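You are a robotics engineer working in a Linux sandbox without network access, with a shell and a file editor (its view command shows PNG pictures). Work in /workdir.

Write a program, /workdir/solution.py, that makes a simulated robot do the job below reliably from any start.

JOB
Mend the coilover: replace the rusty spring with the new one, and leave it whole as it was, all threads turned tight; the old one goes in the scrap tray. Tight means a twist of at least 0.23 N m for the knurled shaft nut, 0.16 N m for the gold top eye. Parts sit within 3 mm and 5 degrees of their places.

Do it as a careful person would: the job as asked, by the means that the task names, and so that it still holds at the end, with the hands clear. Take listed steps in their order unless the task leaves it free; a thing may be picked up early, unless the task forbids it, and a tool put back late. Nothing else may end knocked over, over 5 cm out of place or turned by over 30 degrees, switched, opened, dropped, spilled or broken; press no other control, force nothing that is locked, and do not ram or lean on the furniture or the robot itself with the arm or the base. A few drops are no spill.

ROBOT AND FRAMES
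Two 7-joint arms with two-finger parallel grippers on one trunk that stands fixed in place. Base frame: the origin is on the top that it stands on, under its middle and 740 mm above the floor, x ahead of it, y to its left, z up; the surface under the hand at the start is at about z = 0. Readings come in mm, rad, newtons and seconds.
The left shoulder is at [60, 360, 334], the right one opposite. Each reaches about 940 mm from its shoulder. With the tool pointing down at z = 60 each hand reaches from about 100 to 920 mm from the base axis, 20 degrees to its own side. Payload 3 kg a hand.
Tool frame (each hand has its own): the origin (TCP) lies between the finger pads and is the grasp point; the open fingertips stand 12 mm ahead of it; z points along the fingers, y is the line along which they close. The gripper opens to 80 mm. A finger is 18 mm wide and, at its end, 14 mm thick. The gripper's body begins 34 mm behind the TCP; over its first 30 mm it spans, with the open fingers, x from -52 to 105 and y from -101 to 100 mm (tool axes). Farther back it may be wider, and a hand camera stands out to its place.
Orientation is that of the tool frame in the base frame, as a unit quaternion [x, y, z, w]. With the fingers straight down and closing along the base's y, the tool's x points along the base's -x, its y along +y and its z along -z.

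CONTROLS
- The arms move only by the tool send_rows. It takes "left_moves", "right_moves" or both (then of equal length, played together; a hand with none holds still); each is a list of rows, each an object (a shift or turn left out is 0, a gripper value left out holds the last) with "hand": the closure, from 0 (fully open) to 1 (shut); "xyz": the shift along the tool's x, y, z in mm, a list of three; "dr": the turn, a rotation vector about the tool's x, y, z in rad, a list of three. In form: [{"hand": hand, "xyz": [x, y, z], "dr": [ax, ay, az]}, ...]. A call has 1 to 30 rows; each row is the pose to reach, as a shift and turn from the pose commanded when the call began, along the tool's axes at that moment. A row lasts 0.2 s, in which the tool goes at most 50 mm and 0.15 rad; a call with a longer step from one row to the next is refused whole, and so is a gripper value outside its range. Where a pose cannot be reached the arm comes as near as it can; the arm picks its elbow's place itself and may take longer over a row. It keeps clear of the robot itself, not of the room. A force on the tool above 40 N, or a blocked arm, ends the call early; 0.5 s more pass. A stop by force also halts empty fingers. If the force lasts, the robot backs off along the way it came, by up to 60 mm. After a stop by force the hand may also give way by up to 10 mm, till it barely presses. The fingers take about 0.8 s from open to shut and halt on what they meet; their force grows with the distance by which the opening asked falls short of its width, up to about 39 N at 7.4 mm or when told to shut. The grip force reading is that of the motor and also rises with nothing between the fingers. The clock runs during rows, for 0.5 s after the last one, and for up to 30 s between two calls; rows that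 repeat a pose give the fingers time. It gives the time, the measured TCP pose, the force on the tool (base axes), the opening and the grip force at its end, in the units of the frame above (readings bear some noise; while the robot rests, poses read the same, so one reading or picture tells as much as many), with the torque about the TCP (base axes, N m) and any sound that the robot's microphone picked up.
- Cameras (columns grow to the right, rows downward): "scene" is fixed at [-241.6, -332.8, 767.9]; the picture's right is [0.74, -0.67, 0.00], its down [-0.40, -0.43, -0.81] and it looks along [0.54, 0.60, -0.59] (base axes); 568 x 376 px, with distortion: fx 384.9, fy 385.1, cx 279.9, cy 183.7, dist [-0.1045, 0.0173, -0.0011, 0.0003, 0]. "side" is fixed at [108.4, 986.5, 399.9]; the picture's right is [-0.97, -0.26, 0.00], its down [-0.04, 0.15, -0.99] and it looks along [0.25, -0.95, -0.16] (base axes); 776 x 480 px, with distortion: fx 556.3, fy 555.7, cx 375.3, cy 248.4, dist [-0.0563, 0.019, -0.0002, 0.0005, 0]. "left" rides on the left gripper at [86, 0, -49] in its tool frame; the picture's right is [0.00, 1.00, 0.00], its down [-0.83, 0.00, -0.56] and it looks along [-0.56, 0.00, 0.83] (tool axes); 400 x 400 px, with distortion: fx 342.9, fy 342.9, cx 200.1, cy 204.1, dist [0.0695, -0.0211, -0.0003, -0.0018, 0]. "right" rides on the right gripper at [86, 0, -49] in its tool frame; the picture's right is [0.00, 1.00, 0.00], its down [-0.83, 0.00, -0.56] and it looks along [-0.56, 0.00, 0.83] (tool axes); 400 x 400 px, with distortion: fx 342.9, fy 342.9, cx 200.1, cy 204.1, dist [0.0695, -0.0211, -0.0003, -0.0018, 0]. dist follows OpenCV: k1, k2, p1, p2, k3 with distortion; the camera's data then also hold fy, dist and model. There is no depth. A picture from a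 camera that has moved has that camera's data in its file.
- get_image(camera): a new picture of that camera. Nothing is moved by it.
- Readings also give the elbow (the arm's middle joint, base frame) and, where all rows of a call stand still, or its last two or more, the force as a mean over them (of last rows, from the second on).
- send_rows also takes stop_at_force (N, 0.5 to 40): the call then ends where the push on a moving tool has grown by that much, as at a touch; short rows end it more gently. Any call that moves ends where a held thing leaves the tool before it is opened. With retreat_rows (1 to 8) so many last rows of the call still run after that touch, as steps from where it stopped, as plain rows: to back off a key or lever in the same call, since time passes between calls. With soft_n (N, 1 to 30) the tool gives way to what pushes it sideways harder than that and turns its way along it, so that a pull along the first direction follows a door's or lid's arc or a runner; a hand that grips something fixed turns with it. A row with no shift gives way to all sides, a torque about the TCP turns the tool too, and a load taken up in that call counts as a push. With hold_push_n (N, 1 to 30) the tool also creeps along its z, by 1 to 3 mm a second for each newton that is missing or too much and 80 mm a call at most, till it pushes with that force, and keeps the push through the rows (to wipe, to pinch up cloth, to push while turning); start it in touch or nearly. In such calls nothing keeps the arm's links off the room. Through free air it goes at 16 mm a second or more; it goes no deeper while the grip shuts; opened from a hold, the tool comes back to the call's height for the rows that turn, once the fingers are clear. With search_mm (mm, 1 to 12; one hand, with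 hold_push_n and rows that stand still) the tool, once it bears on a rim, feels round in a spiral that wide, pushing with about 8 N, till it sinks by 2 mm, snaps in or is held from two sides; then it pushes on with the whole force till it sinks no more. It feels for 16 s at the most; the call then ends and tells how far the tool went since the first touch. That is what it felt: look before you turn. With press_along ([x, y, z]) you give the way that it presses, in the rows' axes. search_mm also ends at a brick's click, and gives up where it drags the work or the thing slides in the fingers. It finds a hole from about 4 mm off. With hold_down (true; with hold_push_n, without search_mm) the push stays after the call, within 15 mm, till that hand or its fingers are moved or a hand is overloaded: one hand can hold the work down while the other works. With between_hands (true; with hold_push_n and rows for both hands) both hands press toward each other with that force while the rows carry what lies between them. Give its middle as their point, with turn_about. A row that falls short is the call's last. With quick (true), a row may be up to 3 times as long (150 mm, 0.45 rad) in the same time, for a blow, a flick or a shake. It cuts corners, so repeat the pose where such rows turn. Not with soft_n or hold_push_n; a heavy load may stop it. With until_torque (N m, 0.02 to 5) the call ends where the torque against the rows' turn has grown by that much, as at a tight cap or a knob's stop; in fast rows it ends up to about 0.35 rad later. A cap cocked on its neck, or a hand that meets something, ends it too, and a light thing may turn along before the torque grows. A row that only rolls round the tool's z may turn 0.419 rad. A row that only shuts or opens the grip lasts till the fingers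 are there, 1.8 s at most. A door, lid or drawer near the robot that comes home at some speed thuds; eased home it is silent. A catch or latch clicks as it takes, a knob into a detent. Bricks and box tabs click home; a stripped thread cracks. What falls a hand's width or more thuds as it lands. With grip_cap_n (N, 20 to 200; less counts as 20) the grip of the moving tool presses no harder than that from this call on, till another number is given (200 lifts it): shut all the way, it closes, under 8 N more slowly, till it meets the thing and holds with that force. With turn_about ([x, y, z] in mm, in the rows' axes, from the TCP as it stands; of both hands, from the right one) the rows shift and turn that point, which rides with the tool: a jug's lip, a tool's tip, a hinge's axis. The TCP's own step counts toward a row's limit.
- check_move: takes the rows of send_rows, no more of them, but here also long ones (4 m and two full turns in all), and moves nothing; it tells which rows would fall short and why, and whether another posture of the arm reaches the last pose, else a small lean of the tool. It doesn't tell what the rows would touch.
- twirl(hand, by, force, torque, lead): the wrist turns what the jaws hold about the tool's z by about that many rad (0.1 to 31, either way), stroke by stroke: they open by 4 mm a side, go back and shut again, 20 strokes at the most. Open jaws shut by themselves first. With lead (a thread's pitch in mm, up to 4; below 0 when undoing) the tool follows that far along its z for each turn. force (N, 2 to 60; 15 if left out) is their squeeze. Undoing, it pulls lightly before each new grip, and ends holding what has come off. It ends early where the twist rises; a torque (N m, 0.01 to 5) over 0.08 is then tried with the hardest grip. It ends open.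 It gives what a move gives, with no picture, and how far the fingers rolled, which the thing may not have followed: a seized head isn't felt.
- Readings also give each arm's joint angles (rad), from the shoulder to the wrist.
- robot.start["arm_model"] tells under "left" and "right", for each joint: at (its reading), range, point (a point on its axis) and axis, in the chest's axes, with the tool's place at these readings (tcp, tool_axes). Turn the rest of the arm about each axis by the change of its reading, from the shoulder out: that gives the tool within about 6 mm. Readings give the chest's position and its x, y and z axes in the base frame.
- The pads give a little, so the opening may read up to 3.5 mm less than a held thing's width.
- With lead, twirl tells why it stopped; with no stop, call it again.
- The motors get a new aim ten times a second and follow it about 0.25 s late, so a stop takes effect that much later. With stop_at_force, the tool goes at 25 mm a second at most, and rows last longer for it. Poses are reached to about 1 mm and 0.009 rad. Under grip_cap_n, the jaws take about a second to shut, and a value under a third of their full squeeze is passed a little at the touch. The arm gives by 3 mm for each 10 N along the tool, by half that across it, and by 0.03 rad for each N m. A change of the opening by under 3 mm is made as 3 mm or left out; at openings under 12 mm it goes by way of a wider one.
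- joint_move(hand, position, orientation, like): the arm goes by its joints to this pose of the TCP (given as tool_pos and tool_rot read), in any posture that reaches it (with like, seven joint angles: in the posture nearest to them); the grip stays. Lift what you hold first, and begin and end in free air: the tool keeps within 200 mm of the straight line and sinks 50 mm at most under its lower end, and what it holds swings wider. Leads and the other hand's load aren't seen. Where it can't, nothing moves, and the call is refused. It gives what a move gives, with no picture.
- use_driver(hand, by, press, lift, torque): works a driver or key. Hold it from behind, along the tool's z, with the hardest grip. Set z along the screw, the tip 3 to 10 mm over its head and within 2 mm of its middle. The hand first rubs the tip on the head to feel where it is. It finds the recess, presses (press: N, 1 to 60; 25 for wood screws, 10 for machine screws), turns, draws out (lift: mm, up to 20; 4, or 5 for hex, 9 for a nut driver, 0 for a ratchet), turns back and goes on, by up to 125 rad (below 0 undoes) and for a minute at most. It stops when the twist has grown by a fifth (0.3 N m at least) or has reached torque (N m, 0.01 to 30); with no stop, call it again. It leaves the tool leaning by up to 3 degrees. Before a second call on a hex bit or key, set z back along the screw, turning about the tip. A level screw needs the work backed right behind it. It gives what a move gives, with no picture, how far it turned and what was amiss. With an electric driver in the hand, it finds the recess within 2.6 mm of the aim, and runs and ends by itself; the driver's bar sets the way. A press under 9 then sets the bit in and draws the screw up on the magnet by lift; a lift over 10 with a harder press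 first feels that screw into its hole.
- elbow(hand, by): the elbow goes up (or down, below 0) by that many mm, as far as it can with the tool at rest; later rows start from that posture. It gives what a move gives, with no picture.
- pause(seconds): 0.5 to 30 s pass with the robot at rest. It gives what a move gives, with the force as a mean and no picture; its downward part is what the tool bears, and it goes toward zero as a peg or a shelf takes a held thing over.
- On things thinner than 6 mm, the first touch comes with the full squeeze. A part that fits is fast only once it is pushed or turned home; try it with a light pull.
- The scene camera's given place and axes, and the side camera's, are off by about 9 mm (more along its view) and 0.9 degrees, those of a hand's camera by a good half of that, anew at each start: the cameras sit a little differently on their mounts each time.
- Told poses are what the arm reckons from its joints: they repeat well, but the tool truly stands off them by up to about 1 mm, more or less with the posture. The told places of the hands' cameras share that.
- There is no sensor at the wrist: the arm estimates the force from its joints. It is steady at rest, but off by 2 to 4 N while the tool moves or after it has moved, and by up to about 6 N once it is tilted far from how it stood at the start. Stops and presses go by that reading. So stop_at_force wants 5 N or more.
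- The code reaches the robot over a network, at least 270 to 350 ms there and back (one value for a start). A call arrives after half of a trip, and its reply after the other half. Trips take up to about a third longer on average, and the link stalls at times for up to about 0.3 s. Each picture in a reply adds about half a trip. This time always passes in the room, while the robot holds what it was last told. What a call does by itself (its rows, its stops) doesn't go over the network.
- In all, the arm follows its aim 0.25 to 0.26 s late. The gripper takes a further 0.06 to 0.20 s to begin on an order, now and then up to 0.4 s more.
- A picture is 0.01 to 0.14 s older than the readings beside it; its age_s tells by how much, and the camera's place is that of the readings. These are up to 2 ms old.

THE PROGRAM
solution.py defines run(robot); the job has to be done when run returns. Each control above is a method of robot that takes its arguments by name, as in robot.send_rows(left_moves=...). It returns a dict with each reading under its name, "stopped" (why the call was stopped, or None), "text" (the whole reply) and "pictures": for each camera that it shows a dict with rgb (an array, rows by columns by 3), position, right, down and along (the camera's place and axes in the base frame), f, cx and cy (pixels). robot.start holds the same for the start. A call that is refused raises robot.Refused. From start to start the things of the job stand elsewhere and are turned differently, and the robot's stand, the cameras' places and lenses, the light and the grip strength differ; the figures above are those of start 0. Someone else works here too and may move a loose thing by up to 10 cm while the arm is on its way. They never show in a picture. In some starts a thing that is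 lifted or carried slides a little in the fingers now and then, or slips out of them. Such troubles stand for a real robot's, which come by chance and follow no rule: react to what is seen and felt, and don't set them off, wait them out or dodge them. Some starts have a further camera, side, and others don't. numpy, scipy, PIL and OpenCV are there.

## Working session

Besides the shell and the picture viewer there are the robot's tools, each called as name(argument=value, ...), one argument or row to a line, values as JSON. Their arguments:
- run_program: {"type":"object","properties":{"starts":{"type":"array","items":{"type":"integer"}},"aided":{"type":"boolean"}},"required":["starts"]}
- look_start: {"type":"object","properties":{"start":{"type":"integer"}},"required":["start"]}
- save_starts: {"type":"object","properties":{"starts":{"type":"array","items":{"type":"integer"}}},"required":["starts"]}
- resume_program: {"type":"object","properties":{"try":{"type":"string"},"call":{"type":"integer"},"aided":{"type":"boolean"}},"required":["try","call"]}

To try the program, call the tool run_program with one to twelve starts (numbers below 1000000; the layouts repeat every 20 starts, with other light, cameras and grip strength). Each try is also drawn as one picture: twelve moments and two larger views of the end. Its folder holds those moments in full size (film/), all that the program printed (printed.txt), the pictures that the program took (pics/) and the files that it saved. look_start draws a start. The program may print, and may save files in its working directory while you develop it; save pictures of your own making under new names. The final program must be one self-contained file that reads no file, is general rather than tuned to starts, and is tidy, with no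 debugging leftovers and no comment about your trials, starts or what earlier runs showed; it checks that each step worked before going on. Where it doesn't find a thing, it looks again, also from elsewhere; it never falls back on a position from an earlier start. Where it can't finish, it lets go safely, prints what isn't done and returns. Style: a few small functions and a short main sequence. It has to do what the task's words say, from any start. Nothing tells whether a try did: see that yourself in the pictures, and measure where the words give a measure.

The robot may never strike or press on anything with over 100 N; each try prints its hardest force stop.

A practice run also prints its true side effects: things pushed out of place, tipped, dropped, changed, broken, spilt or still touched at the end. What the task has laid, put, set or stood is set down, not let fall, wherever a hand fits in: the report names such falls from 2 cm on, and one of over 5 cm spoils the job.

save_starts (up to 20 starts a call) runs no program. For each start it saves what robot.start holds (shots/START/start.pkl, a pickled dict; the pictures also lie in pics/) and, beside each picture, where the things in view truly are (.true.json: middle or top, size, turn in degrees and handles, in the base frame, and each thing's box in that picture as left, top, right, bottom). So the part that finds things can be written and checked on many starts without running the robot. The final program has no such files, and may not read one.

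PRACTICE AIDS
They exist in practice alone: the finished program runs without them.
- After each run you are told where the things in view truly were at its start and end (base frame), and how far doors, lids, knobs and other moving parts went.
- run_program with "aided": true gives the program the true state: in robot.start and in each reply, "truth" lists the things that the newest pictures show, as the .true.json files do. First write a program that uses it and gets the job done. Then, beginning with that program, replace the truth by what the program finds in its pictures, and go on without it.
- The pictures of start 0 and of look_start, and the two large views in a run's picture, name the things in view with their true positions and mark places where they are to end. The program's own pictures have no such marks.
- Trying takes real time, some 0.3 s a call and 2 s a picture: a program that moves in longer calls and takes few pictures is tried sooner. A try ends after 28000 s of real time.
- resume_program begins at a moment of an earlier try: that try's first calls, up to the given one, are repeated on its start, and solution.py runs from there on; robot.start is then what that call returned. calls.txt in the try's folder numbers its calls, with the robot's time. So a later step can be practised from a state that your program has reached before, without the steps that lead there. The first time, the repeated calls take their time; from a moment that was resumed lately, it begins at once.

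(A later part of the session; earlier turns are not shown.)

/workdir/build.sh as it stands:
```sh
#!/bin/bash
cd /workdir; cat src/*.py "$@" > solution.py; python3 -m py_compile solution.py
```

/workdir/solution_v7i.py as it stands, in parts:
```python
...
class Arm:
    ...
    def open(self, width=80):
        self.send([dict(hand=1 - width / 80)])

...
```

run_program(
  starts=[492,493,494,495,496,497,498,499,500,501,502,503],
)

```text
start 492: the program ran to its end; ended at 1747 s after 833 calls; force stops 0; side effects: none; picture: runs/060_start492/film.png
truly, at the start (base frame, mm): new spring middle [246.0, 149.0, 13.0], turned 56.0 degrees; red spring coupler middle [318.0, 20.0, 80.0], turned -90.0 degrees; yellow main spring middle [318.0, 20.0, 124.0], turned -90.0 degrees; white spring seat middle [318.0, 20.0, 166.0], turned -90.0 degrees; bronze thrust washer middle [318.0, 20.0, 176.0], turned -90.0 degrees; black top perch middle [318.0, 20.0, 186.0], turned -90.0 degrees; knurled shaft nut middle [318.0, 20.0, 197.0], turned -90.0 degrees; gold top eye middle [318.0, 20.0, 223.0], turned -90.0 degrees; rusty spring middle [318.0, 20.0, 63.0], turned -90.0 degrees; scrap top [283.0, -164.0, 4.0], turned -90.0 degrees; leaflet middle [546.0, 268.0, 133.0], turned -92.0 degrees
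truly, at the end (base frame, mm): new spring middle [318.0, 20.0, 63.0], turned -127.0 degrees; red spring coupler middle [318.0, 20.0, 80.0], turned -92.0 degrees; yellow main spring middle [318.0, 20.0, 124.0], turned -91.0 degrees; white spring seat middle [318.0, 20.0, 166.0], turned 163.0 degrees; bronze thrust washer middle [318.0, 20.0, 176.0], turned -92.0 degrees; black top perch middle [318.0, 20.0, 186.0], turned -108.0 degrees; knurled shaft nut middle [318.0, 20.0, 197.0], turned -39.0 degrees; gold top eye middle [318.0, 20.0, 223.0], turned -91.0 degrees; rusty spring middle [284.0, -159.0, 17.0], turned -150.0 degrees; scrap top [283.0, -164.0, 4.0], turned -90.0 degrees; scrap tray middle [283.0, -164.0, 14.0], turned -90.0 degrees; leaflet middle [546.0, 268.0, 133.0], turned -92.0 degrees
white spring seat: the fingers did not get it squarely
The coilover is mended.

start 493: the program ran to its end; ended at 1559 s after 778 calls; force stops 1, the hardest at 40 N; side effects: none; picture: runs/060_start493/film.png
truly, at the start (base frame, mm): new spring middle [343.0, 136.0, 13.0], turned -154.0 degrees; red spring coupler middle [368.0, 20.0, 80.0], turned -90.0 degrees; yellow main spring middle [368.0, 20.0, 124.0], turned -90.0 degrees; white spring seat middle [368.0, 20.0, 166.0], turned -90.0 degrees; bronze thrust washer middle [368.0, 20.0, 176.0], turned -90.0 degrees; black top perch middle [368.0, 20.0, 186.0], turned -90.0 degrees; knurled shaft nut middle [368.0, 20.0, 197.0], turned -90.0 degrees; gold top eye middle [368.0, 20.0, 223.0], turned -90.0 degrees; rusty spring middle [368.0, 20.0, 63.0], turned -90.0 degrees; scrap top [393.0, -186.0, 4.0], turned -90.0 degrees; leaflet middle [581.0, 182.0, 133.0],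 turned -88.0 degrees
truly, at the end (base frame, mm): new spring middle [368.0, 20.0, 63.0], turned -155.0 degrees; red spring coupler middle [368.0, 21.0, 80.0], turned -91.0 degrees; yellow main spring middle [368.0, 20.0, 124.0], turned -92.0 degrees; white spring seat middle [369.0, 20.0, 166.0], turned -92.0 degrees; bronze thrust washer middle [368.0, 20.0, 176.0], turned -92.0 degrees; black top perch middle [368.0, 20.0, 186.0], turned -92.0 degrees; knurled shaft nut middle [368.0, 20.0, 197.0], turned -96.0 degrees; gold top eye middle [368.0, 20.0, 223.0], turned -93.0 degrees; rusty spring middle [392.0, -182.0, 17.0], turned -150.0 degrees; scrap top [393.0, -186.0, 4.0], turned -90.0 degrees; leaflet middle [581.0, 182.0, 133.0], turned -88.0 degrees; scrap tray middle [393.0, -186.0, 14.0], turned -90.0 degrees
The coilover is mended.

start 494: the program ran to its end; ended at 1647 s after 776 calls; force stops 1, the hardest at 40 N; side effects: none; picture: runs/060_start494/film.png
truly, at the start (base frame, mm): new spring middle [195.0, 152.0, 13.0], turned 146.0 degrees; red spring coupler middle [268.0, 20.0, 80.0], turned -90.0 degrees; yellow main spring middle [268.0, 20.0, 124.0], turned -90.0 degrees; white spring seat middle [268.0, 20.0, 166.0], turned -90.0 degrees; black top perch middle [268.0, 20.0, 186.0], turned -90.0 degrees; knurled shaft nut middle [268.0, 20.0, 197.0], turned -90.0 degrees; gold top eye middle [268.0, 20.0, 223.0], turned -90.0 degrees; rusty spring middle [268.0, 20.0, 63.0], turned -90.0 degrees; scrap top [443.0, -282.0, 4.0], turned -106.0 degrees; leaflet middle [492.0, 84.0, 133.0], turned -78.0 degrees; scrap tray middle [443.0, -282.0, 14.0], turned -106.0 degrees
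truly, at the end (base frame, mm): new spring middle [268.0, 20.0, 63.0], turned 161.0 degrees; red spring coupler middle [269.0, 20.0, 80.0], turned -91.0 degrees; yellow main spring middle [268.0, 20.0, 124.0], turned -90.0 degrees; white spring seat middle [268.0, 20.0, 166.0], turned -92.0 degrees; black top perch middle [268.0, 20.0, 186.0], turned -92.0 degrees; knurled shaft nut middle [268.0, 20.0, 197.0], turned -95.0 degrees; gold top eye middle [268.0, 20.0, 223.0], turned -92.0 degrees; rusty spring middle [443.0, -278.0, 17.0], turned -180.0 degrees; scrap top [443.0, -282.0, 4.0], turned -106.0 degrees; leaflet middle [492.0, 84.0, 133.0], turned -78.0 degrees
The coilover is mended.

start 495: the program ran to its end; ended at 1765 s after 832 calls; force stops 0; side effects: none; picture: runs/060_start495/film.png
truly, at the start (base frame, mm): new spring middle [211.0, 135.0, 13.0], turned -122.0 degrees; red spring coupler middle [318.0, 70.0, 80.0], turned -90.0 degrees; yellow main spring middle [318.0, 70.0, 124.0], turned -90.0 degrees; white spring seat middle [318.0, 70.0, 166.0], turned -90.0 degrees; bronze thrust washer middle [318.0, 70.0, 176.0], turned -90.0 degrees; black top perch middle [318.0, 70.0, 186.0], turned -90.0 degrees; knurled shaft nut middle [318.0, 70.0, 197.0], turned -90.0 degrees; gold top eye middle [318.0, 70.0, 223.0], turned -90.0 degrees; rusty spring middle [318.0, 70.0, 63.0], turned -90.0 degrees; scrap top [407.0, -167.0, 4.0], turned -123.0 degrees; scrap tray middle [407.0, -167.0, 14.0], turned -123.0 degrees
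truly, at the end (base frame, mm): new spring middle [318.0, 70.0, 63.0], turned -156.0 degrees; red spring coupler middle [318.0, 70.0, 80.0], turned -91.0 degrees; yellow main spring middle [318.0, 70.0, 124.0], turned -91.0 degrees; white spring seat middle [318.0, 70.0, 166.0], turned -92.0 degrees; bronze thrust washer middle [318.0, 70.0, 176.0], turned 15.0 degrees; black top perch middle [319.0, 70.0, 186.0], turned -92.0 degrees; knurled shaft nut middle [318.0, 70.0, 197.0], turned -94.0 degrees; gold top eye middle [318.0, 70.0, 223.0], turned -91.0 degrees; rusty spring middle [404.0, -164.0, 17.0], turned -46.0 degrees; scrap tray middle [407.0, -167.0, 14.0], turned -123.0 degrees
white spring seat: it slipped out of the fingers
bronze thrust washer: the fingers did not get it squarely
The coilover is mended.

start 496: the program ran to its end; ended at 1703 s after 811 calls; force stops 1, the hardest at 40 N; side effects: none; picture: runs/060_start496/film.png
truly, at the start (base frame, mm): new spring middle [69.0, 170.0, 13.0], turned 131.0 degrees; red spring coupler middle [218.0, 70.0, 80.0], turned -90.0 degrees; yellow main spring middle [218.0, 70.0, 124.0], turned -90.0 degrees; white spring seat middle [218.0, 70.0, 166.0], turned -90.0 degrees; bronze thrust washer middle [218.0, 70.0, 176.0], turned -90.0 degrees; black top perch middle [218.0, 70.0, 186.0], turned -90.0 degrees; knurled shaft nut middle [218.0, 70.0, 197.0], turned -90.0 degrees; gold top eye middle [218.0, 70.0, 223.0], turned -90.0 degrees; rusty spring middle [218.0, 70.0, 63.0], turned -90.0 degrees; scrap top [261.0, -142.0, 4.0], turned -67.0 degrees; leaflet middle [504.0, 257.0, 133.0], turned -96.0 degrees
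truly, at the end (base frame, mm): new spring middle [219.0, 70.0, 63.0], turned -65.0 degrees; red spring coupler middle [218.0, 70.0, 80.0], turned -90.0 degrees; yellow main spring middle [219.0, 70.0, 124.0], turned -91.0 degrees; white spring seat middle [218.0, 70.0, 166.0], turned -166.0 degrees; bronze thrust washer middle [218.0, 70.0, 176.0], turned -92.0 degrees; black top perch middle [219.0, 70.0, 186.0], turned -92.0 degrees; knurled shaft nut middle [218.0, 70.0, 197.0], turned -86.0 degrees; gold top eye middle [218.0, 70.0, 223.0], turned -93.0 degrees; rusty spring middle [262.0, -139.0, 17.0], turned 167.0 degrees; scrap top [261.0, -142.0, 4.0], turned -67.0 degrees; scrap tray middle [261.0, -142.0, 14.0], turned -67.0 degrees; leaflet middle [504.0, 257.0, 133.0], turned -96.0 degrees
knurled shaft nut: it slipped out of the fingers
The coilover is mended.

start 497: the program ran to its end; ended at 1933 s after 887 calls; force stops 1, the hardest at 40 N; side effects: none; picture: runs/060_start497/film.png
truly, at the start (base frame, mm): new spring middle [330.0, 176.0, 13.0], turned -46.0 degrees; red spring coupler middle [368.0, 70.0, 80.0], turned -90.0 degrees; yellow main spring middle [368.0, 70.0, 124.0], turned -90.0 degrees; white spring seat middle [368.0, 70.0, 166.0], turned -90.0 degrees; black top perch middle [368.0, 70.0, 186.0], turned -90.0 degrees; knurled shaft nut middle [368.0, 70.0, 197.0], turned -90.0 degrees; gold top eye middle [368.0, 70.0, 223.0], turned -90.0 degrees; rusty spring middle [368.0, 70.0, 63.0], turned -90.0 degrees; scrap top [449.0, -212.0, 4.0], turned -72.0 degrees; scrap tray middle [449.0, -212.0, 14.0], turned -72.0 degrees
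truly, at the end (base frame, mm): new spring middle [368.0, 70.0, 63.0], turned -47.0 degrees; red spring coupler middle [368.0, 70.0, 80.0], turned -89.0 degrees; yellow main spring middle [367.0, 70.0, 124.0], turned -136.0 degrees; white spring seat middle [368.0, 70.0, 166.0], turned 88.0 degrees; black top perch middle [368.0, 71.0, 186.0], turned -62.0 degrees; knurled shaft nut middle [368.0, 70.0, 197.0], turned -96.0 degrees; gold top eye middle [368.0, 70.0, 223.0], turned -92.0 degrees; rusty spring middle [452.0, -212.0, 17.0], turned -135.0 degrees; scrap top [449.0, -212.0, 4.0], turned -72.0 degrees; leaflet middle [548.0, 242.0, 133.0], turned -86.0 degrees
yellow main spring: it slipped out of the fingers
The coilover is mended.

start 498: the program ran to its end; ended at 1575 s after 774 calls; force stops 0; side effects: none; picture: runs/060_start498/film.png
truly, at the start (base frame, mm): new spring middle [410.0, 192.0, 13.0], turned 36.0 degrees; red spring coupler middle [368.0, 70.0, 80.0], turned -90.0 degrees; yellow main spring middle [368.0, 70.0, 124.0], turned -90.0 degrees; white spring seat middle [368.0, 70.0, 166.0], turned -90.0 degrees; bronze thrust washer middle [368.0, 70.0, 176.0], turned -90.0 degrees; black top perch middle [368.0, 70.0, 186.0], turned -90.0 degrees; knurled shaft nut middle [368.0, 70.0, 197.0], turned -90.0 degrees; gold top eye middle [368.0, 70.0, 223.0], turned -90.0 degrees; rusty spring middle [368.0, 70.0, 63.0], turned -90.0 degrees; scrap top [485.0, -212.0, 4.0], turned -107.0 degrees
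truly, at the end (base frame, mm): new spring middle [368.0, 71.0, 63.0], turned 35.0 degrees; red spring coupler middle [368.0, 71.0, 80.0], turned -90.0 degrees; yellow main spring middle [367.0, 71.0, 124.0], turned -92.0 degrees; white spring seat middle [368.0, 70.0, 166.0], turned -92.0 degrees; bronze thrust washer middle [368.0, 69.0, 176.0], turned -93.0 degrees; black top perch middle [368.0, 70.0, 186.0], turned -93.0 degrees; knurled shaft nut middle [368.0, 70.0, 197.0], turned -110.0 degrees; gold top eye middle [368.0, 70.0, 223.0], turned -93.0 degrees; rusty spring middle [488.0, -210.0, 17.0], turned -45.0 degrees; leaflet middle [642.0, 110.0, 133.0], turned -99.0 degrees
The coilover is mended.

start 499: the program ran to its end; ended at 1830 s after 860 calls; force stops 0; side effects: none; picture: runs/060_start499/film.png
truly, at the start (base frame, mm): new spring middle [260.0, 193.0, 13.0], turned -89.0 degrees; red spring coupler middle [268.0, 70.0, 80.0], turned -90.0 degrees; yellow main spring middle [268.0, 70.0, 124.0], turned -90.0 degrees; white spring seat middle [268.0, 70.0, 166.0], turned -90.0 degrees; bronze thrust washer middle [268.0, 70.0, 176.0], turned -90.0 degrees; black top perch middle [268.0, 70.0, 186.0], turned -90.0 degrees; knurled shaft nut middle [268.0, 70.0, 197.0], turned -90.0 degrees; gold top eye middle [268.0, 70.0, 223.0], turned -90.0 degrees; rusty spring middle [268.0, 70.0, 63.0], turned -90.0 degrees; scrap top [213.0, -181.0, 4.0], turned -69.0 degrees; leaflet middle [527.0, 361.0, 133.0], turned -102.0 degrees
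truly, at the end (base frame, mm): new spring middle [268.0, 71.0, 63.0], turned -25.0 degrees; red spring coupler middle [268.0, 70.0, 80.0], turned -91.0 degrees; yellow main spring middle [268.0, 71.0, 124.0], turned -90.0 degrees; white spring seat middle [268.0, 70.0, 166.0], turned -90.0 degrees; bronze thrust washer middle [268.0, 70.0, 176.0], turned -77.0 degrees; black top perch middle [268.0, 70.0, 186.0], turned 86.0 degrees; knurled shaft nut middle [268.0, 70.0, 197.0], turned -97.0 degrees; gold top eye middle [268.0, 70.0, 223.0], turned -91.0 degrees; rusty spring middle [215.0, -178.0, 17.0], turned -135.0 degrees; scrap top [213.0, -181.0, 4.0], turned -69.0 degrees
white spring seat: it slipped out of the fingers
black top perch: the fingers did not get it squarely
The coilover is mended.

start 500: the program ran to its end; ended at 1579 s after 789 calls; force stops 0; side effects: none; picture: runs/060_start500/film.png
truly, at the start (base frame, mm): new spring middle [198.0, 177.0, 13.0], turned 117.0 degrees; red spring coupler middle [318.0, 170.0, 80.0], turned -90.0 degrees; yellow main spring middle [318.0, 170.0, 124.0], turned -90.0 degrees; white spring seat middle [318.0, 170.0, 166.0], turned -90.0 degrees; bronze thrust washer middle [318.0, 170.0, 176.0], turned -90.0 degrees; black top perch middle [318.0, 170.0, 186.0], turned -90.0 degrees; knurled shaft nut middle [318.0, 170.0, 197.0], turned -90.0 degrees; gold top eye middle [318.0, 170.0, 223.0], turned -90.0 degrees; rusty spring middle [318.0, 170.0, 63.0], turned -90.0 degrees; scrap top [322.0, -40.0, 4.0], turned -92.0 degrees
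truly, at the end (base frame, mm): new spring middle [318.0, 170.0, 63.0], turned 28.0 degrees; red spring coupler middle [318.0, 170.0, 80.0], turned -91.0 degrees; yellow main spring middle [318.0, 171.0, 124.0], turned -91.0 degrees; white spring seat middle [318.0, 170.0, 166.0], turned -92.0 degrees; bronze thrust washer middle [318.0, 170.0, 176.0], turned -93.0 degrees; black top perch middle [318.0, 170.0, 186.0], turned -93.0 degrees; knurled shaft nut middle [318.0, 170.0, 197.0], turned -108.0 degrees; gold top eye middle [318.0, 170.0, 223.0], turned -91.0 degrees; rusty spring middle [320.0, -37.0, 17.0], turned -106.0 degrees; scrap top [322.0, -40.0, 4.0], turned -92.0 degrees; leaflet middle [598.0, 228.0, 133.0], turned -93.0 degrees; scrap tray middle [322.0, -40.0, 14.0], turned -92.0 degrees
The coilover is mended.

start 501: the program ran to its end; ended at 1820 s after 827 calls; force stops 1, the hardest at 84 N; side effects: none; picture: runs/060_start501/film.png
truly, at the start (base frame, mm): new spring middle [133.0, 41.0, 13.0], turned -10.0 degrees; red spring coupler middle [268.0, 70.0, 80.0], turned -90.0 degrees; yellow main spring middle [268.0, 70.0, 124.0], turned -90.0 degrees; white spring seat middle [268.0, 70.0, 166.0], turned -90.0 degrees; bronze thrust washer middle [268.0, 70.0, 176.0], turned -90.0 degrees; black top perch middle [268.0, 70.0, 186.0], turned -90.0 degrees; knurled shaft nut middle [268.0, 70.0, 197.0], turned -90.0 degrees; gold top eye middle [268.0, 70.0, 223.0], turned -90.0 degrees; rusty spring middle [268.0, 70.0, 63.0], turned -90.0 degrees; scrap top [289.0, -202.0, 4.0], turned -112.0 degrees; leaflet middle [510.0, 125.0, 133.0], turned -80.0 degrees
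truly, at the end (base frame, mm): new spring middle [269.0, 70.0, 63.0], turned 55.0 degrees; red spring coupler middle [268.0, 70.0, 80.0], turned -85.0 degrees; yellow main spring middle [269.0, 70.0, 124.0], turned -82.0 degrees; white spring seat middle [268.0, 70.0, 166.0], turned -77.0 degrees; bronze thrust washer middle [268.0, 70.0, 176.0], turned -92.0 degrees; black top perch middle [268.0, 70.0, 186.0], turned -93.0 degrees; knurled shaft nut middle [268.0, 70.0, 197.0], turned -95.0 degrees; gold top eye middle [268.0, 70.0, 223.0], turned -91.0 degrees; rusty spring middle [292.0, -199.0, 17.0], turned -150.0 degrees; scrap top [289.0, -202.0, 4.0], turned -112.0 degrees; leaflet middle [510.0, 125.0, 133.0], turned -80.0 degrees
white spring seat: the fingers did not get it squarely
black top perch: it slipped out of the fingers
The coilover is mended.

start 502: the program ran to its end; ended at 1680 s after 786 calls; force stops 1, the hardest at 40 N; side effects: none; picture: runs/060_start502/film.png
truly, at the start (base frame, mm): new spring middle [406.0, 276.0, 13.0], turned 46.0 degrees; red spring coupler middle [368.0, -30.0, 80.0], turned -90.0 degrees; yellow main spring middle [368.0, -30.0, 124.0], turned -90.0 degrees; white spring seat middle [368.0, -30.0, 166.0], turned -90.0 degrees; bronze thrust washer middle [368.0, -30.0, 176.0], turned -90.0 degrees; black top perch middle [368.0, -30.0, 186.0], turned -90.0 degrees; knurled shaft nut middle [368.0, -30.0, 197.0], turned -90.0 degrees; gold top eye middle [368.0, -30.0, 223.0], turned -90.0 degrees; rusty spring middle [368.0, -30.0, 63.0], turned -90.0 degrees; scrap top [388.0, -234.0, 4.0], turned -95.0 degrees; leaflet middle [624.0, 108.0, 133.0], turned -85.0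 degrees; scrap tray middle [388.0, -234.0, 14.0], turned -95.0 degrees
truly, at the end (base frame, mm): new spring middle [368.0, -30.0, 63.0], turned 47.0 degrees; red spring coupler middle [368.0, -30.0, 80.0], turned -91.0 degrees; yellow main spring middle [369.0, -29.0, 124.0], turned -90.0 degrees; white spring seat middle [368.0, -30.0, 166.0], turned -77.0 degrees; bronze thrust washer middle [368.0, -30.0, 176.0], turned -93.0 degrees; black top perch middle [368.0, -30.0, 186.0], turned -93.0 degrees; knurled shaft nut middle [368.0, -30.0, 197.0], turned 81.0 degrees; gold top eye middle [368.0, -30.0, 223.0], turned -91.0 degrees; rusty spring middle [387.0, -227.0, 17.0], turned -120.0 degrees; scrap top [388.0, -234.0, 4.0], turned -95.0 degrees; leaflet middle [624.0, 108.0, 133.0], turned -85.0 degrees; scrap tray middle [388.0, -234.0, 14.0], turned -95.0 degrees
new spring: the arm did not get there
The coilover is mended.

start 503: the program ran to its end; ended at 1890 s after 891 calls; force stops 0; side effects: none; picture: runs/060_start503/film.png
truly, at the start (base frame, mm): new spring middle [220.0, 307.0, 13.0], turned 61.0 degrees; red spring coupler middle [268.0, 170.0, 80.0], turned -90.0 degrees; yellow main spring middle [268.0, 170.0, 124.0], turned -90.0 degrees; white spring seat middle [268.0, 170.0, 166.0], turned -90.0 degrees; bronze thrust washer middle [268.0, 170.0, 176.0], turned -90.0 degrees; black top perch middle [268.0, 170.0, 186.0], turned -90.0 degrees; knurled shaft nut middle [268.0, 170.0, 197.0], turned -90.0 degrees; gold top eye middle [268.0, 170.0, 223.0], turned -90.0 degrees; rusty spring middle [268.0, 170.0, 63.0], turned -90.0 degrees; scrap top [457.0, -21.0, 4.0], turned -118.0 degrees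; scrap tray middle [457.0, -21.0, 14.0], turned -118.0 degrees
truly, at the end (base frame, mm): new spring middle [268.0, 170.0, 63.0], turned 20.0 degrees; red spring coupler middle [268.0, 170.0, 80.0], turned -83.0 degrees; yellow main spring middle [268.0, 171.0, 124.0], turned -60.0 degrees; white spring seat middle [268.0, 170.0, 166.0], turned -91.0 degrees; bronze thrust washer middle [268.0, 170.0, 176.0], turned 17.0 degrees; black top perch middle [268.0, 170.0, 186.0], turned -77.0 degrees; knurled shaft nut middle [268.0, 170.0, 197.0], turned -97.0 degrees; gold top eye middle [268.0, 170.0, 223.0], turned -92.0 degrees; rusty spring middle [468.0, -25.0, 17.0], turned -60.0 degrees; scrap top [466.0, -23.0, 4.0], turned -119.0 degrees
yellow main spring: it does not go down to its place
The coilover is mended.
```

```bash
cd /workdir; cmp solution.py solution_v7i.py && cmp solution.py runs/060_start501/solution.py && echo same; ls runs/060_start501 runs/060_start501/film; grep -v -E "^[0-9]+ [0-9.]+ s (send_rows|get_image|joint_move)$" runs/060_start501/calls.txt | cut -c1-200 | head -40
```

```text
same
runs/060_start501:
calls.txt
film
film.png
pics
printed.txt
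solution.py

runs/060_start501/film:
00_0s.png
01_49s.png
02_110s.png
03_178s.png
04_282s.png
05_431s.png
06_600s.png
07_785s.png
08_969s.png
09_1205s.png
10_1485s.png
11_1820s.png
```

View /workdir/runs/060_start501/film.png

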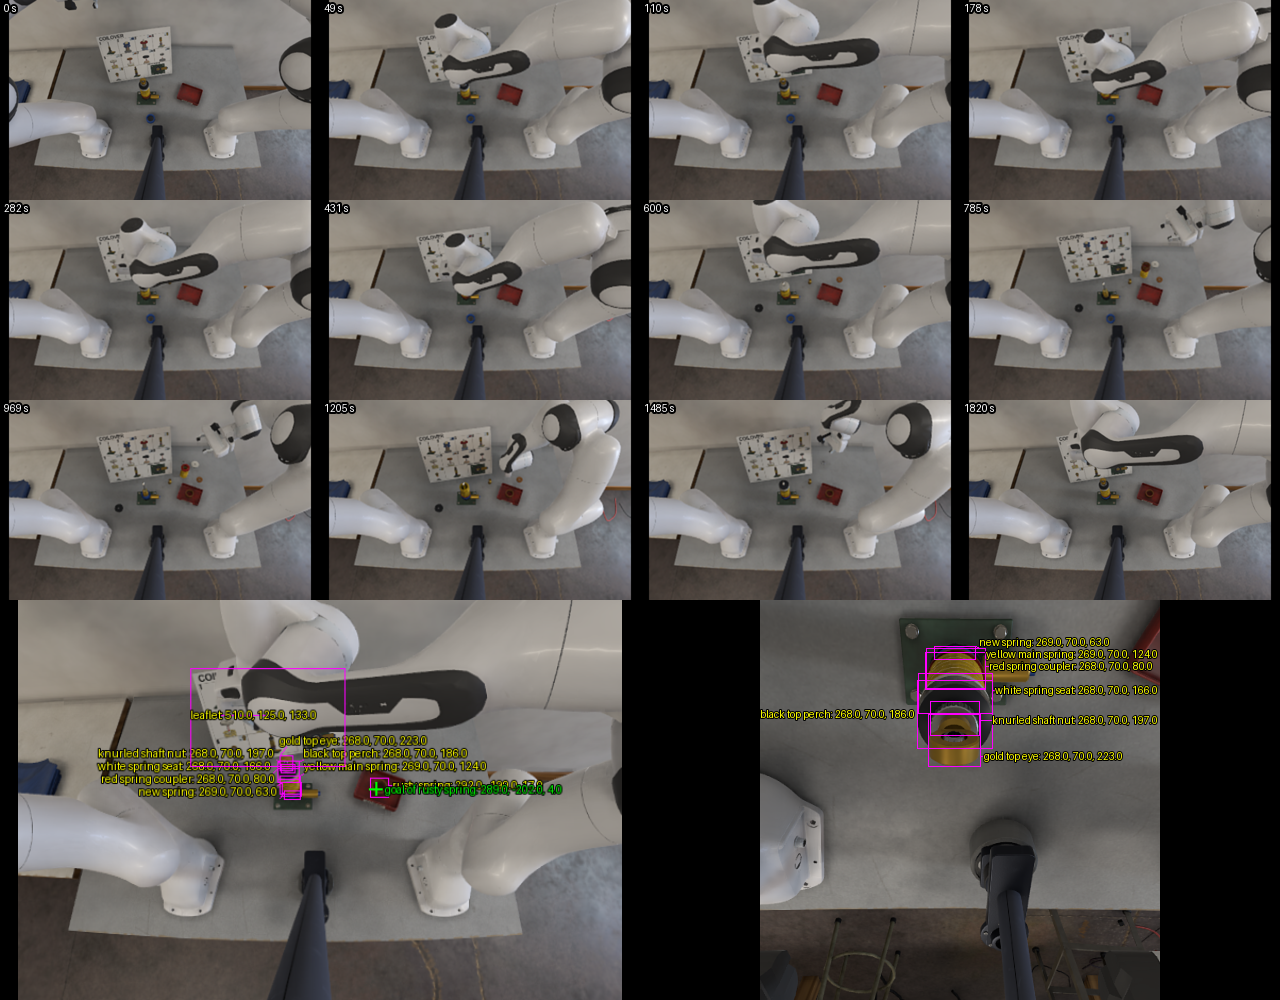

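```bash
cd /workdir; ./build.sh dev/log.py
```

```text
(no output)
```

run_program(
  starts=[501,493,494,502],
  aided=true,
)

```text
start 501: the program ran to its end; ended at 1868 s after 857 calls; force stops 0; side effects: none; picture: runs/061_start501/film.png
truly, at the start (base frame, mm): new spring middle [133.0, 41.0, 13.0], turned -10.0 degrees; red spring coupler middle [268.0, 70.0, 80.0], turned -90.0 degrees; yellow main spring middle [268.0, 70.0, 124.0], turned -90.0 degrees; white spring seat middle [268.0, 70.0, 166.0], turned -90.0 degrees; bronze thrust washer middle [268.0, 70.0, 176.0], turned -90.0 degrees; black top perch middle [268.0, 70.0, 186.0], turned -90.0 degrees; knurled shaft nut middle [268.0, 70.0, 197.0], turned -90.0 degrees; gold top eye middle [268.0, 70.0, 223.0], turned -90.0 degrees; rusty spring middle [268.0, 70.0, 63.0], turned -90.0 degrees; scrap top [289.0, -202.0, 4.0], turned -112.0 degrees; leaflet middle [510.0, 125.0, 133.0], turned -80.0 degrees
truly, at the end (base frame, mm): new spring middle [268.0, 70.0, 63.0], turned 52.0 degrees; red spring coupler middle [268.0, 69.0, 80.0], turned -91.0 degrees; yellow main spring middle [268.0, 69.0, 124.0], turned -90.0 degrees; white spring seat middle [268.0, 70.0, 166.0], turned -91.0 degrees; bronze thrust washer middle [268.0, 70.0, 176.0], turned -91.0 degrees; black top perch middle [268.0, 70.0, 186.0], turned -92.0 degrees; knurled shaft nut middle [268.0, 70.0, 197.0], turned -95.0 degrees; gold top eye middle [268.0, 70.0, 223.0], turned -93.0 degrees; rusty spring middle [291.0, -198.0, 17.0], turned -154.0 degrees; scrap top [289.0, -202.0, 4.0], turned -112.0 degrees; leaflet middle [510.0, 125.0, 133.0], turned -80.0 degrees
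cpu 85 slips 4 BAD 0 FAIL 0 The coilover is mended.

start 493: the program ran to its end; ended at 1750 s after 858 calls; force stops 0; side effects: none; picture: runs/061_start493/film.png
truly, at the start (base frame, mm): new spring middle [343.0, 136.0, 13.0], turned -154.0 degrees; red spring coupler middle [368.0, 20.0, 80.0], turned -90.0 degrees; yellow main spring middle [368.0, 20.0, 124.0], turned -90.0 degrees; white spring seat middle [368.0, 20.0, 166.0], turned -90.0 degrees; bronze thrust washer middle [368.0, 20.0, 176.0], turned -90.0 degrees; black top perch middle [368.0, 20.0, 186.0], turned -90.0 degrees; knurled shaft nut middle [368.0, 20.0, 197.0], turned -90.0 degrees; gold top eye middle [368.0, 20.0, 223.0], turned -90.0 degrees; rusty spring middle [368.0, 20.0, 63.0], turned -90.0 degrees; scrap top [393.0, -186.0, 4.0], turned -90.0 degrees; leaflet middle [581.0, 182.0, 133.0], turned -88.0 degrees
truly, at the end (base frame, mm): new spring middle [368.0, 20.0, 63.0], turned -155.0 degrees; red spring coupler middle [368.0, 21.0, 80.0], turned -91.0 degrees; yellow main spring middle [368.0, 20.0, 124.0], turned -91.0 degrees; white spring seat middle [368.0, 20.0, 166.0], turned -91.0 degrees; bronze thrust washer middle [368.0, 20.0, 176.0], turned -108.0 degrees; black top perch middle [368.0, 20.0, 186.0], turned -107.0 degrees; knurled shaft nut middle [368.0, 20.0, 197.0], turned -96.0 degrees; gold top eye middle [368.0, 20.0, 223.0], turned 89.0 degrees; rusty spring middle [392.0, -183.0, 17.0], turned -150.0 degrees; scrap top [393.0, -186.0, 4.0], turned -90.0 degrees; leaflet middle [581.0, 182.0, 133.0], turned -88.0 degrees; scrap tray middle [393.0, -186.0, 14.0], turned -90.0 degrees
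cpu 75 slips 0 BAD 0 FAIL 0 The coilover is mended.

start 494: the program ran to its end; ended at 1631 s after 785 calls; force stops 0; side effects: none; picture: runs/061_start494/film.png
truly, at the start (base frame, mm): new spring middle [195.0, 152.0, 13.0], turned 146.0 degrees; red spring coupler middle [268.0, 20.0, 80.0], turned -90.0 degrees; yellow main spring middle [268.0, 20.0, 124.0], turned -90.0 degrees; white spring seat middle [268.0, 20.0, 166.0], turned -90.0 degrees; black top perch middle [268.0, 20.0, 186.0], turned -90.0 degrees; knurled shaft nut middle [268.0, 20.0, 197.0], turned -90.0 degrees; gold top eye middle [268.0, 20.0, 223.0], turned -90.0 degrees; rusty spring middle [268.0, 20.0, 63.0], turned -90.0 degrees; scrap top [443.0, -282.0, 4.0], turned -106.0 degrees; leaflet middle [492.0, 84.0, 133.0], turned -78.0 degrees; scrap tray middle [443.0, -282.0, 14.0], turned -106.0 degrees
truly, at the end (base frame, mm): new spring middle [268.0, 20.0, 63.0], turned 162.0 degrees; red spring coupler middle [268.0, 20.0, 80.0], turned -91.0 degrees; yellow main spring middle [268.0, 21.0, 124.0], turned -90.0 degrees; white spring seat middle [268.0, 20.0, 166.0], turned -107.0 degrees; black top perch middle [268.0, 20.0, 186.0], turned -91.0 degrees; knurled shaft nut middle [268.0, 20.0, 197.0], turned -96.0 degrees; gold top eye middle [268.0, 20.0, 223.0], turned -92.0 degrees; rusty spring middle [445.0, -278.0, 17.0], turned -59.0 degrees; scrap top [443.0, -282.0, 4.0], turned -106.0 degrees; leaflet middle [492.0, 84.0, 133.0], turned -78.0 degrees
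cpu 90 slips 0 BAD 0 FAIL 0 The coilover is mended.

start 502: the program ran to its end; ended at 2072 s after 954 calls; force stops 0; side effects: none; picture: runs/061_start502/film.png
truly, at the start (base frame, mm): new spring middle [406.0, 276.0, 13.0], turned 46.0 degrees; red spring coupler middle [368.0, -30.0, 80.0], turned -90.0 degrees; yellow main spring middle [368.0, -30.0, 124.0], turned -90.0 degrees; white spring seat middle [368.0, -30.0, 166.0], turned -90.0 degrees; bronze thrust washer middle [368.0, -30.0, 176.0], turned -90.0 degrees; black top perch middle [368.0, -30.0, 186.0], turned -90.0 degrees; knurled shaft nut middle [368.0, -30.0, 197.0], turned -90.0 degrees; gold top eye middle [368.0, -30.0, 223.0], turned -90.0 degrees; rusty spring middle [368.0, -30.0, 63.0], turned -90.0 degrees; scrap top [388.0, -234.0, 4.0], turned -95.0 degrees; leaflet middle [624.0, 108.0, 133.0], turned -85.0 degrees; scrap tray middle [388.0, -234.0, 14.0], turned -95.0 degrees
truly, at the end (base frame, mm): new spring middle [368.0, -30.0, 63.0], turned 47.0 degrees; red spring coupler middle [369.0, -30.0, 80.0], turned -99.0 degrees; yellow main spring middle [369.0, -30.0, 124.0], turned -92.0 degrees; white spring seat middle [368.0, -30.0, 166.0], turned -77.0 degrees; bronze thrust washer middle [369.0, -30.0, 176.0], turned -92.0 degrees; black top perch middle [368.0, -30.0, 186.0], turned -94.0 degrees; knurled shaft nut middle [368.0, -30.0, 197.0], turned 69.0 degrees; gold top eye middle [368.0, -30.0, 223.0], turned -91.0 degrees; rusty spring middle [387.0, -229.0, 17.0], turned 31.0 degrees; scrap top [388.0, -234.0, 4.0], turned -95.0 degrees; leaflet middle [624.0, 108.0, 133.0], turned -85.0 degrees; scrap tray middle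 [388.0, -234.0, 14.0], turned -95.0 degrees
cpu 91 slips 0 BAD 11 FAIL 1 The coilover is mended.
```

```bash
cd /workdir; cp solution_v7i.py solution.py; python3 - <<'E'
import re
def load(d):
    L=[l.split() for l in open(f'runs/{d}/calls.txt') if re.match(r'\d+ ',l)]
    return [(int(l[0]),float(l[1]),l[3]) for l in L]
a=load('060_start501')
out=[];prev=0
for n,t,c in a:
    out.append({'send_rows':'','get_image':'I','joint_move':'J'}.get(c,c)+('%.1f'%(t-prev) if c!='get_image' else ''))
    prev=t
line=[];start=1
for (n,t,c),o in zip(a,out):
    line.append(o)
    if o=='I' and len(line)>6:
        print(start,'t%d'%a[start-1][1],' '.join(line)); line=[]; start=n+1
print(start,' '.join(line))
E
```

```text
1 t1 1.1 J3.3 1.5 J1.7 I 2.5 I
8 t13 2.6 I J4.9 I J4.3 1.1 I
15 t26 1.7 1.5 I 1.8 J5.5 1.5 I
22 t39 1.7 I 3.7 1.3 I 1.7 I
29 t48 1.5 1.1 I 1.3 I 1.3 2.3 I
37 t61 J4.9 I 2.6 I 2.5 I 8.9 I
45 t84 7.3 2.1 I 4.5 I 3.1 J6.6 1.4 I
54 t104 1.5 J5.3 1.3 I 4.5 3.6 1.2 4.5 1.5 1.8 1.1 1.2 1.9 2.7 1.1 1.5 2.7 1.1 1.1 1.9 2.7 1.1 1.5 2.6 1.2 1.2 1.3 2.7 1.0 1.5 2.7 1.2 1.1 1.3 2.9 1.2 2.0 2.7 1.1 1.0 1.5 2.9 1.1 2.0 2.8 1.0 1.1 2.0 2.7 1.1 2.0 2.8 1.1 1.1 1.9 2.8 1.1 1.5 2.7 1.1 1.0 1.6 2.9 1.1 1.5 2.7 1.1 1.3 1.1 1.5 J4.5 2.7 2.4 1.5 2.6 3.0 2.0 I
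132 t253 2.6 J4.5 2.6 I 3.2 2.7 I
139 t268 1.6 J5.3 1.6 I 5.8 3.5 4.5 1.5 2.0 1.1 1.0 1.3 2.8 1.0 1.5 2.7 1.1 1.2 1.3 2.7 1.1 1.5 2.9 1.1 1.1 1.5 2.7 1.1 1.6 2.7 1.4 1.0 1.7 2.7 1.1 2.1 2.7 1.1 1.8 2.0 2.7 1.2 1.7 2.7 1.1 1.1 1.7 3.0 1.0 1.9 2.7 1.1 1.1 1.9 2.9 1.1 1.3 2.7 1.2 1.1 1.3 2.9 1.1 1.5 2.7 1.2 1.0 1.5 2.8 1.1 1.4 2.7 1.1 1.2 1.4 2.8 1.1 2.0 3.4 1.1 1.2 2.0 2.8 1.0 1.9 2.7 1.1 1.8 2.2 2.7 1.1 1.5 2.7 2.0 2.3 1.4 3.6 2.4 2.8 1.2 1.6 I
241 t460 2.3 2.8 1.6 I 3.2 3.0 1.1 I
249 t475 1.8 J5.0 1.6 I 3.7 1.0 3.1 1.2 4.5 2.0 2.5 1.3 2.0 2.3 2.8 1.5 1.9 I
267 t515 2.7 J3.6 2.1 I 3.1 2.1 1.1 I
275 t529 1.9 J5.3 1.5 I 3.8 1.2 3.2 1.1 4.5 2.0 2.7 1.3 3.3 2.3 2.9 1.3 2.7 1.7 2.2 I
295 t576 2.9 J3.8 2.7 I 4.0 J2.8 1.7 I
303 t594 1.9 J5.3 1.8 I 5.1 1.0 3.1 1.1 4.5 2.0 3.2 1.0 3.5 2.3 3.1 1.6 1.3 I
321 t638 2.7 1.5 J4.7 2.5 I 4.3 1.7 J3.7 1.9 I
331 t660 1.7 I 4.2 1.3 1.3 4.6 2.0 5.7 1.1 3.6 2.1 2.8 2.2 1.3 I
346 t695 1.5 I 4.0 2.7 2.1 I 1.5 I
354 t709 2.9 1.4 1.3 4.5 2.0 6.1 1.3 2.8 2.0 3.0 1.3 1.4 I
367 t738 1.7 I 3.2 2.8 1.9 I 1.7 I
375 t752 2.2 1.3 1.1 4.5 2.0 6.8 1.1 2.8 1.9 3.1 1.3 1.3 I
388 t781 1.6 I 3.4 J3.7 1.9 I 2.2 J4.6 1.9 I
398 t806 6.0 1.9 J4.3 2.2 4.5 2.1 1.8 1.6 J2.6 2.7 2.8 1.6 3.9 J2.4 2.6 I
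414 t846 2.7 J4.9 1.5 I 3.1 J6.4 I
421 t865 2.6 I 2.5 I J4.6 2.1 I
428 t878 2.4 J4.1 1.7 I 2.6 1.9 J5.3 2.4 4.5 2.1 2.5 1.5 J3.5 2.3 3.2 1.3 2.4 J3.2 2.2 I
448 t927 1.5 I 2.6 1.4 1.2 4.5 2.1 1.8 3.5 1.8 6.9 3.6 1.6 1.5 1.6 I
464 t963 1.5 I 2.3 2.8 2.0 I 1.7 I
472 t976 2.9 1.3 1.3 4.5 2.0 2.1 3.4 2.1 6.9 2.1 2.0 1.5 1.3 I
486 t1009 1.8 I 3.0 3.4 2.6 I 1.8 I
494 t1024 3.3 1.4 1.4 4.5 2.0 2.3 2.9 1.1 6.9 2.4 1.3 1.3 I
507 t1054 1.7 I 3.9 J4.2 2.5 I 2.9 1.4 J5.0 2.5 I
518 t1081 3.7 2.5 1.4 J5.1 2.6 4.4 1.7 1.7 1.7 2.7 1.5 J2.9 11.7 I
532 t1124 2.8 1.5 J5.3 11.9 I 4.2 1.8 8.4 I
541 t1161 2.8 1.3 J5.4 11.7 I 3.5 2.5 1.4 J3.8 1.9 6.9 4.5 2.0 2.5 3.3 1.3 2.5 1.6 7.1 1.5 1.3 1.6 3.1 2.0 I
566 t1236 1.9 J5.4 5.4 I 3.5 J4.0 2.6 I
574 t1261 2.9 J3.8 2.7 I 2.7 2.9 J4.6 2.5 4.5 2.0 2.6 3.1 1.3 2.6 1.2 18.8 1.4 1.5 1.4 3.9 1.1 I
596 t1328 1.9 J5.1 1.7 I 2.6 2.6 2.2 I
604 t1346 2.7 J3.7 2.1 I 3.0 2.3 J3.7 2.5 4.6 2.0 1.8 1.8 1.8 2.0 J3.4 12.2 I
621 t1396 2.9 J5.2 8.8 I 3.2 1.7 3.1 1.3 6.9 4.7 2.0 2.5 2.2 1.3 3.4 1.4 1.5 3.1 1.2 I
641 t1453 1.8 J5.4 4.6 I 3.3 J4.2 2.5 I
649 t1476 2.9 1.5 J4.2 2.3 I 3.0 2.2 1.6 J4.3 2.4 4.6 1.5 2.5 3.1 1.3 2.3 5.3 1.2 1.8 1.2 1.1 1.2 2.8 1.1 1.5 2.6 1.6 2.7 1.1 1.3 2.6 1.3 2.9 1.1 1.4 2.7 1.3 2.7 1.1 1.8 2.6 1.4 2.7 1.1 1.5 2.7 1.7 2.8 1.1 1.8 2.6 1.5 2.8 1.1 1.5 3.1 1.3 2.7 1.1 1.4 2.7 1.4 2.6 1.2 1.8 2.7 1.6 2.6 1.1 2.0 2.7 1.9 2.9 1.1 1.3 2.7 1.3 2.7 1.1 1.9 1.7 1.1 1.1 1.1 1.2 1.0 1.1 1.1 1.1 1.1 1.2 1.1 1.3 1.3 2.9 I
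745 t1658 1.7 J5.1 1.5 I 5.0 2.0 I
752 t1675 2.7 J4.7 2.3 I 2.5 1.8 3.2 2.1 4.6 1.8 2.5 3.3 1.1 1.9 1.9 1.1 1.1 1.8 2.7 1.1 1.9 2.8 1.9 2.8 1.1 1.7 2.8 1.5 2.9 1.1 1.5 2.7 1.6 2.7 1.1 2.0 2.7 1.5 2.7 1.2 1.5 2.7 1.4 2.7 1.1 1.7 2.7 1.5 2.7 1.1 1.7 2.7 1.6 2.9 1.1 1.5 1.7 1.2 1.1 1.1 1.1 1.1 1.1 1.1 1.1 1.1 1.5 1.3 3.1 I
822 1.4 J5.2 1.3 I 2.9 1.7
```

```bash
cd /workdir; grep -h "STOP" runs/053_*/log.txt runs/058_*/log.txt runs/059_*/log.txt runs/061_*/log.txt | grep -v "left the tool" | cut -c1-200 | head -40; grep -n -B3 -A3 FAIL runs/061_start502/log.txt | cut -c1-220
```

```text
      STOP t1274 [318.1 168.4 194.3] stopped in row 3 (right hand): it sank and bears again, or is held from two sides; the commanded pose is now t []
      STOP t1346 [318.6 167.1 216. ] stopped in row 3 (right hand): the force on the tool passed its limit at 40 N (the readings are from after the []
      STOP t1108 [267.9  68.4 186.3] stopped in row 3 (right hand): it sank and bears again, or is held from two sides; the commanded pose is now t []
      STOP t1172 [267.9  68.3 193.6] stopped in row 3 (right hand): it sank and bears again, or is held from two sides; the commanded pose is now t []
      STOP t1240 [267.6  69.6 213.9] stopped in row 3 (right hand): it sank and bears again, or is held from two sides; the commanded pose is now t []
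      STOP t1300 [367.8 -29.4 214.6] stopped in row 3 (right hand): it sank and bears again, or is held from two sides; the commanded pose is now t []
      STOP t1488 [368.1 -29.6 235.4]  ['heard: thud']
      STOP t1223 [267.4 171.9 186. ] stopped in row 3 (right hand): it sank and bears again, or is held from two sides; the commanded pose is now t []
      STOP t1353 [267.5 169.2 214.8] stopped in row 3 (right hand): it sank and bears again, or is held from two sides; the commanded pose is now t []
      STOP t1175 [318.7  18.7 177.6] stopped in row 3 (right hand): it sank and bears again, or is held from two sides; the commanded pose is now t []
      STOP t1246 [318.4  21.8 185.7] stopped in row 3 (right hand): it sank and bears again, or is held from two sides; the commanded pose is now t []
      STOP t1378 [318.4  20.7 214.3] stopped in row 3 (right hand): it sank and bears again, or is held from two sides; the commanded pose is now t []
      STOP t1306 [367.8  19.6 214.4] stopped in row 3 (right hand): it sank and bears again, or is held from two sides; the commanded pose is now t []
      STOP t1124 [269.2  18.7 178.5] stopped in row 3 (right hand): it sank and bears again, or is held from two sides; the commanded pose is now t []
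      STOP t1190 [269.   18.7 186.4] stopped in row 3 (right hand): it sank and bears again, or is held from two sides; the commanded pose is now t []
      STOP t1260 [268.3  19.  194. ] stopped in row 3 (right hand): it sank and bears again, or is held from two sides; the commanded pose is now t []
      STOP t1326 [267.9  20.3 214. ] stopped in row 3 (right hand): it sank and bears again, or is held from two sides; the commanded pose is now t []
      STOP t1032 [318.   64.1  84.7] stopped in row 3 (right hand): it sank and bears again, or is held from two sides; the commanded pose is now t []
      STOP t1252 [317.9  69.4 177.8] stopped in row 3 (right hand): it sank and bears again, or is held from two sides; the commanded pose is now t []
      STOP t1463 [317.7  70.6 214.4] stopped in row 3 (right hand): it sank and bears again, or is held from two sides; the commanded pose is now t []
      STOP t1361 [217.9  68.2 186.3] stopped in row 3 (right hand): it sank and bears again, or is held from two sides; the commanded pose is now t []
      STOP t1430 [217.8  68.5 194. ] stopped in row 3 (right hand): it sank and bears again, or is held from two sides; the commanded pose is now t []
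      STOP t1553 [217.7  69.4 193.7] stopped in row 3 (right hand): it sank and bears again, or is held from two sides; the commanded pose is now t []
      STOP t1690 [218.2  68.7 205.2] stopped in row 3 (right hand): it sank and bears again, or is held from two sides; the commanded pose is now t []
      STOP t1788 [218.2  68.3 205.5] stopped in row 3 (right hand): it sank and bears again, or is held from two sides; the commanded pose is now t []
      STOP t1953 [217.6  69.1 214.2] stopped in row 3 (right hand): it sank and bears again, or is held from two sides; the commanded pose is now t []
      STOP t374 [ 357.3 -371.1   14.7] stopped in row 1 (right hand): the force on the tool passed its limit at 40 N (the readings are from after the []
      STOP t1268 [368.9  66.   84.1] stopped in row 3 (right hand): it sank and bears again, or is held from two sides; the commanded pose is now t []
      STOP t1819 [368.2  69.8 214.8] stopped in row 3 (right hand): it sank and bears again, or is held from two sides; the commanded pose is now t []
      STOP t957 [368.3  65.2  84. ] stopped in row 3 (right hand): it sank and bears again, or is held from two sides; the commanded pose is now t []
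      STOP t1055 [368.4  69.5 178.7] stopped in row 3 (right hand): it sank and bears again, or is held from two sides; the commanded pose is now t []
      STOP t1273 [368.3  69.2 214.4] stopped in row 3 (right hand): it sank and bears again, or is held from two sides; the commanded pose is now t []
      STOP t945 [269.4  66.1  75. ] stopped in row 3 (right hand): it sank and bears again, or is held from two sides; the commanded pose is now t []
      STOP t993 [268.7  67.4  88.8] stopped in row 3 (right hand): it sank and bears again, or is held from two sides; the commanded pose is now t []
      STOP t1159 [267.6  72.1 186.4] stopped in row 3 (right hand): it sank and bears again, or is held from two sides; the commanded pose is now t []
      STOP t1287 [268.3  70.  214.6] stopped in row 3 (right hand): it sank and bears again, or is held from two sides; the commanded pose is now t []
      STOP t527 [ 440.5 -140.5   14.4] stopped in row 8 (right hand): the force on the tool passed its limit at 40 N (the readings are from after the []
      STOP t1009 [267.6 162.4  75.4] stopped in row 3 (right hand): it sank and bears again, or is held from two sides; the commanded pose is now t []
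      STOP t1280 [268.7 168.9 194.6] stopped in row 3 (right hand): it sank and bears again, or is held from two sides; the commanded pose is now t []
      STOP t5018 [368.  218.2 194. ] stopped in row 3 (right hand): it sank and bears again, or is held from two sides; the commanded pose is now t []
1-  furnish [array([-0.6,  6.1]), array([6. , 3.3])]
2-survey t75 [368.6 -28. ] err [0.6 2. ] tray [-0.6  6.1] new [0.3 4.4] leaf [6.  3.3] wall 427 side 90/72 tower [ 520 -180] 120/72 cam [-5.  -3.1 -8.9] [-0.3  0.4  0.3]
3:      FAIL [406.3 280.4 478.6] 270/0 at t85 r267/0 [406.8 266.3 477.5] w80.1 F[ 0.9  0.2 -0.9] [ 1.   0.8  0.3  0.5 -0.2  1.9 -0.4] None
4-new spring: the arm did not get there
5-look new t121 r165/0 0.67 [405.7 279.   13. ] tilt 0 err [-0.3  3.   0. ] tt 0  BAD
6-look eye t136 r0/0 0.64 [368.3 -27.7 223. ] tilt 0 err [0.3 2.3 0. ] tt 0 dh 1 
```

```bash
cd /workdir; cat > dev/noop.py <<'E'
def run(robot):
    s = robot.start
    print(s['clock'], s['right_tool_pos'], s['right_width'], s['right_wrist_force'], s.get('stopped'))
E
cp dev/noop.py solution.py
```

```text
(no output)
```

resume_program(
  try="060_start501",
  call=540,
  aided=true,
)

```text
start 501: the program ran to its end; ended at 1159 s after 0 calls; force stops 0; side effects: none; picture: runs/062_start501/film.png
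truly, at the start (base frame, mm): new spring middle [133.0, 41.0, 13.0], turned -10.0 degrees; red spring coupler middle [268.0, 70.0, 80.0], turned -90.0 degrees; yellow main spring middle [268.0, 70.0, 124.0], turned -90.0 degrees; white spring seat middle [268.0, 70.0, 166.0], turned -90.0 degrees; bronze thrust washer middle [268.0, 70.0, 176.0], turned -90.0 degrees; black top perch middle [268.0, 70.0, 186.0], turned -90.0 degrees; knurled shaft nut middle [268.0, 70.0, 197.0], turned -90.0 degrees; gold top eye middle [268.0, 70.0, 223.0], turned -90.0 degrees; rusty spring middle [268.0, 70.0, 63.0], turned -90.0 degrees; scrap top [289.0, -202.0, 4.0], turned -112.0 degrees; leaflet middle [510.0, 125.0, 133.0], turned -80.0 degrees
truly, at the end (base frame, mm): new spring middle [267.0, 70.0, 63.0], turned 55.0 degrees; red spring coupler middle [268.0, 70.0, 80.0], turned -88.0 degrees; yellow main spring middle [268.0, 70.0, 124.0], turned -89.0 degrees; white spring seat middle [485.0, -211.0, 6.0], turned -105.0 degrees; bronze thrust washer middle [401.0, -279.0, 4.0], turned -90.0 degrees; black top perch middle [202.0, 240.0, 6.0], turned -75.0 degrees; knurled shaft nut middle [541.0, -180.0, 5.0], turned -90.0 degrees; gold top eye middle [379.0, -79.0, 20.0], turned -164.0 degrees; rusty spring middle [292.0, -199.0, 17.0], turned -150.0 degrees; scrap top [289.0, -202.0, 4.0], turned -112.0 degrees; scrap tray middle [289.0, -202.0, 14.0], turned -112.0 degrees; leaflet middle [510.0, 125.0, 133.0], turned -80.0 degrees
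1158.6 [484.5, -211.9, 87.2] 79.9 [0.0, -0.6, 1.7] None
```

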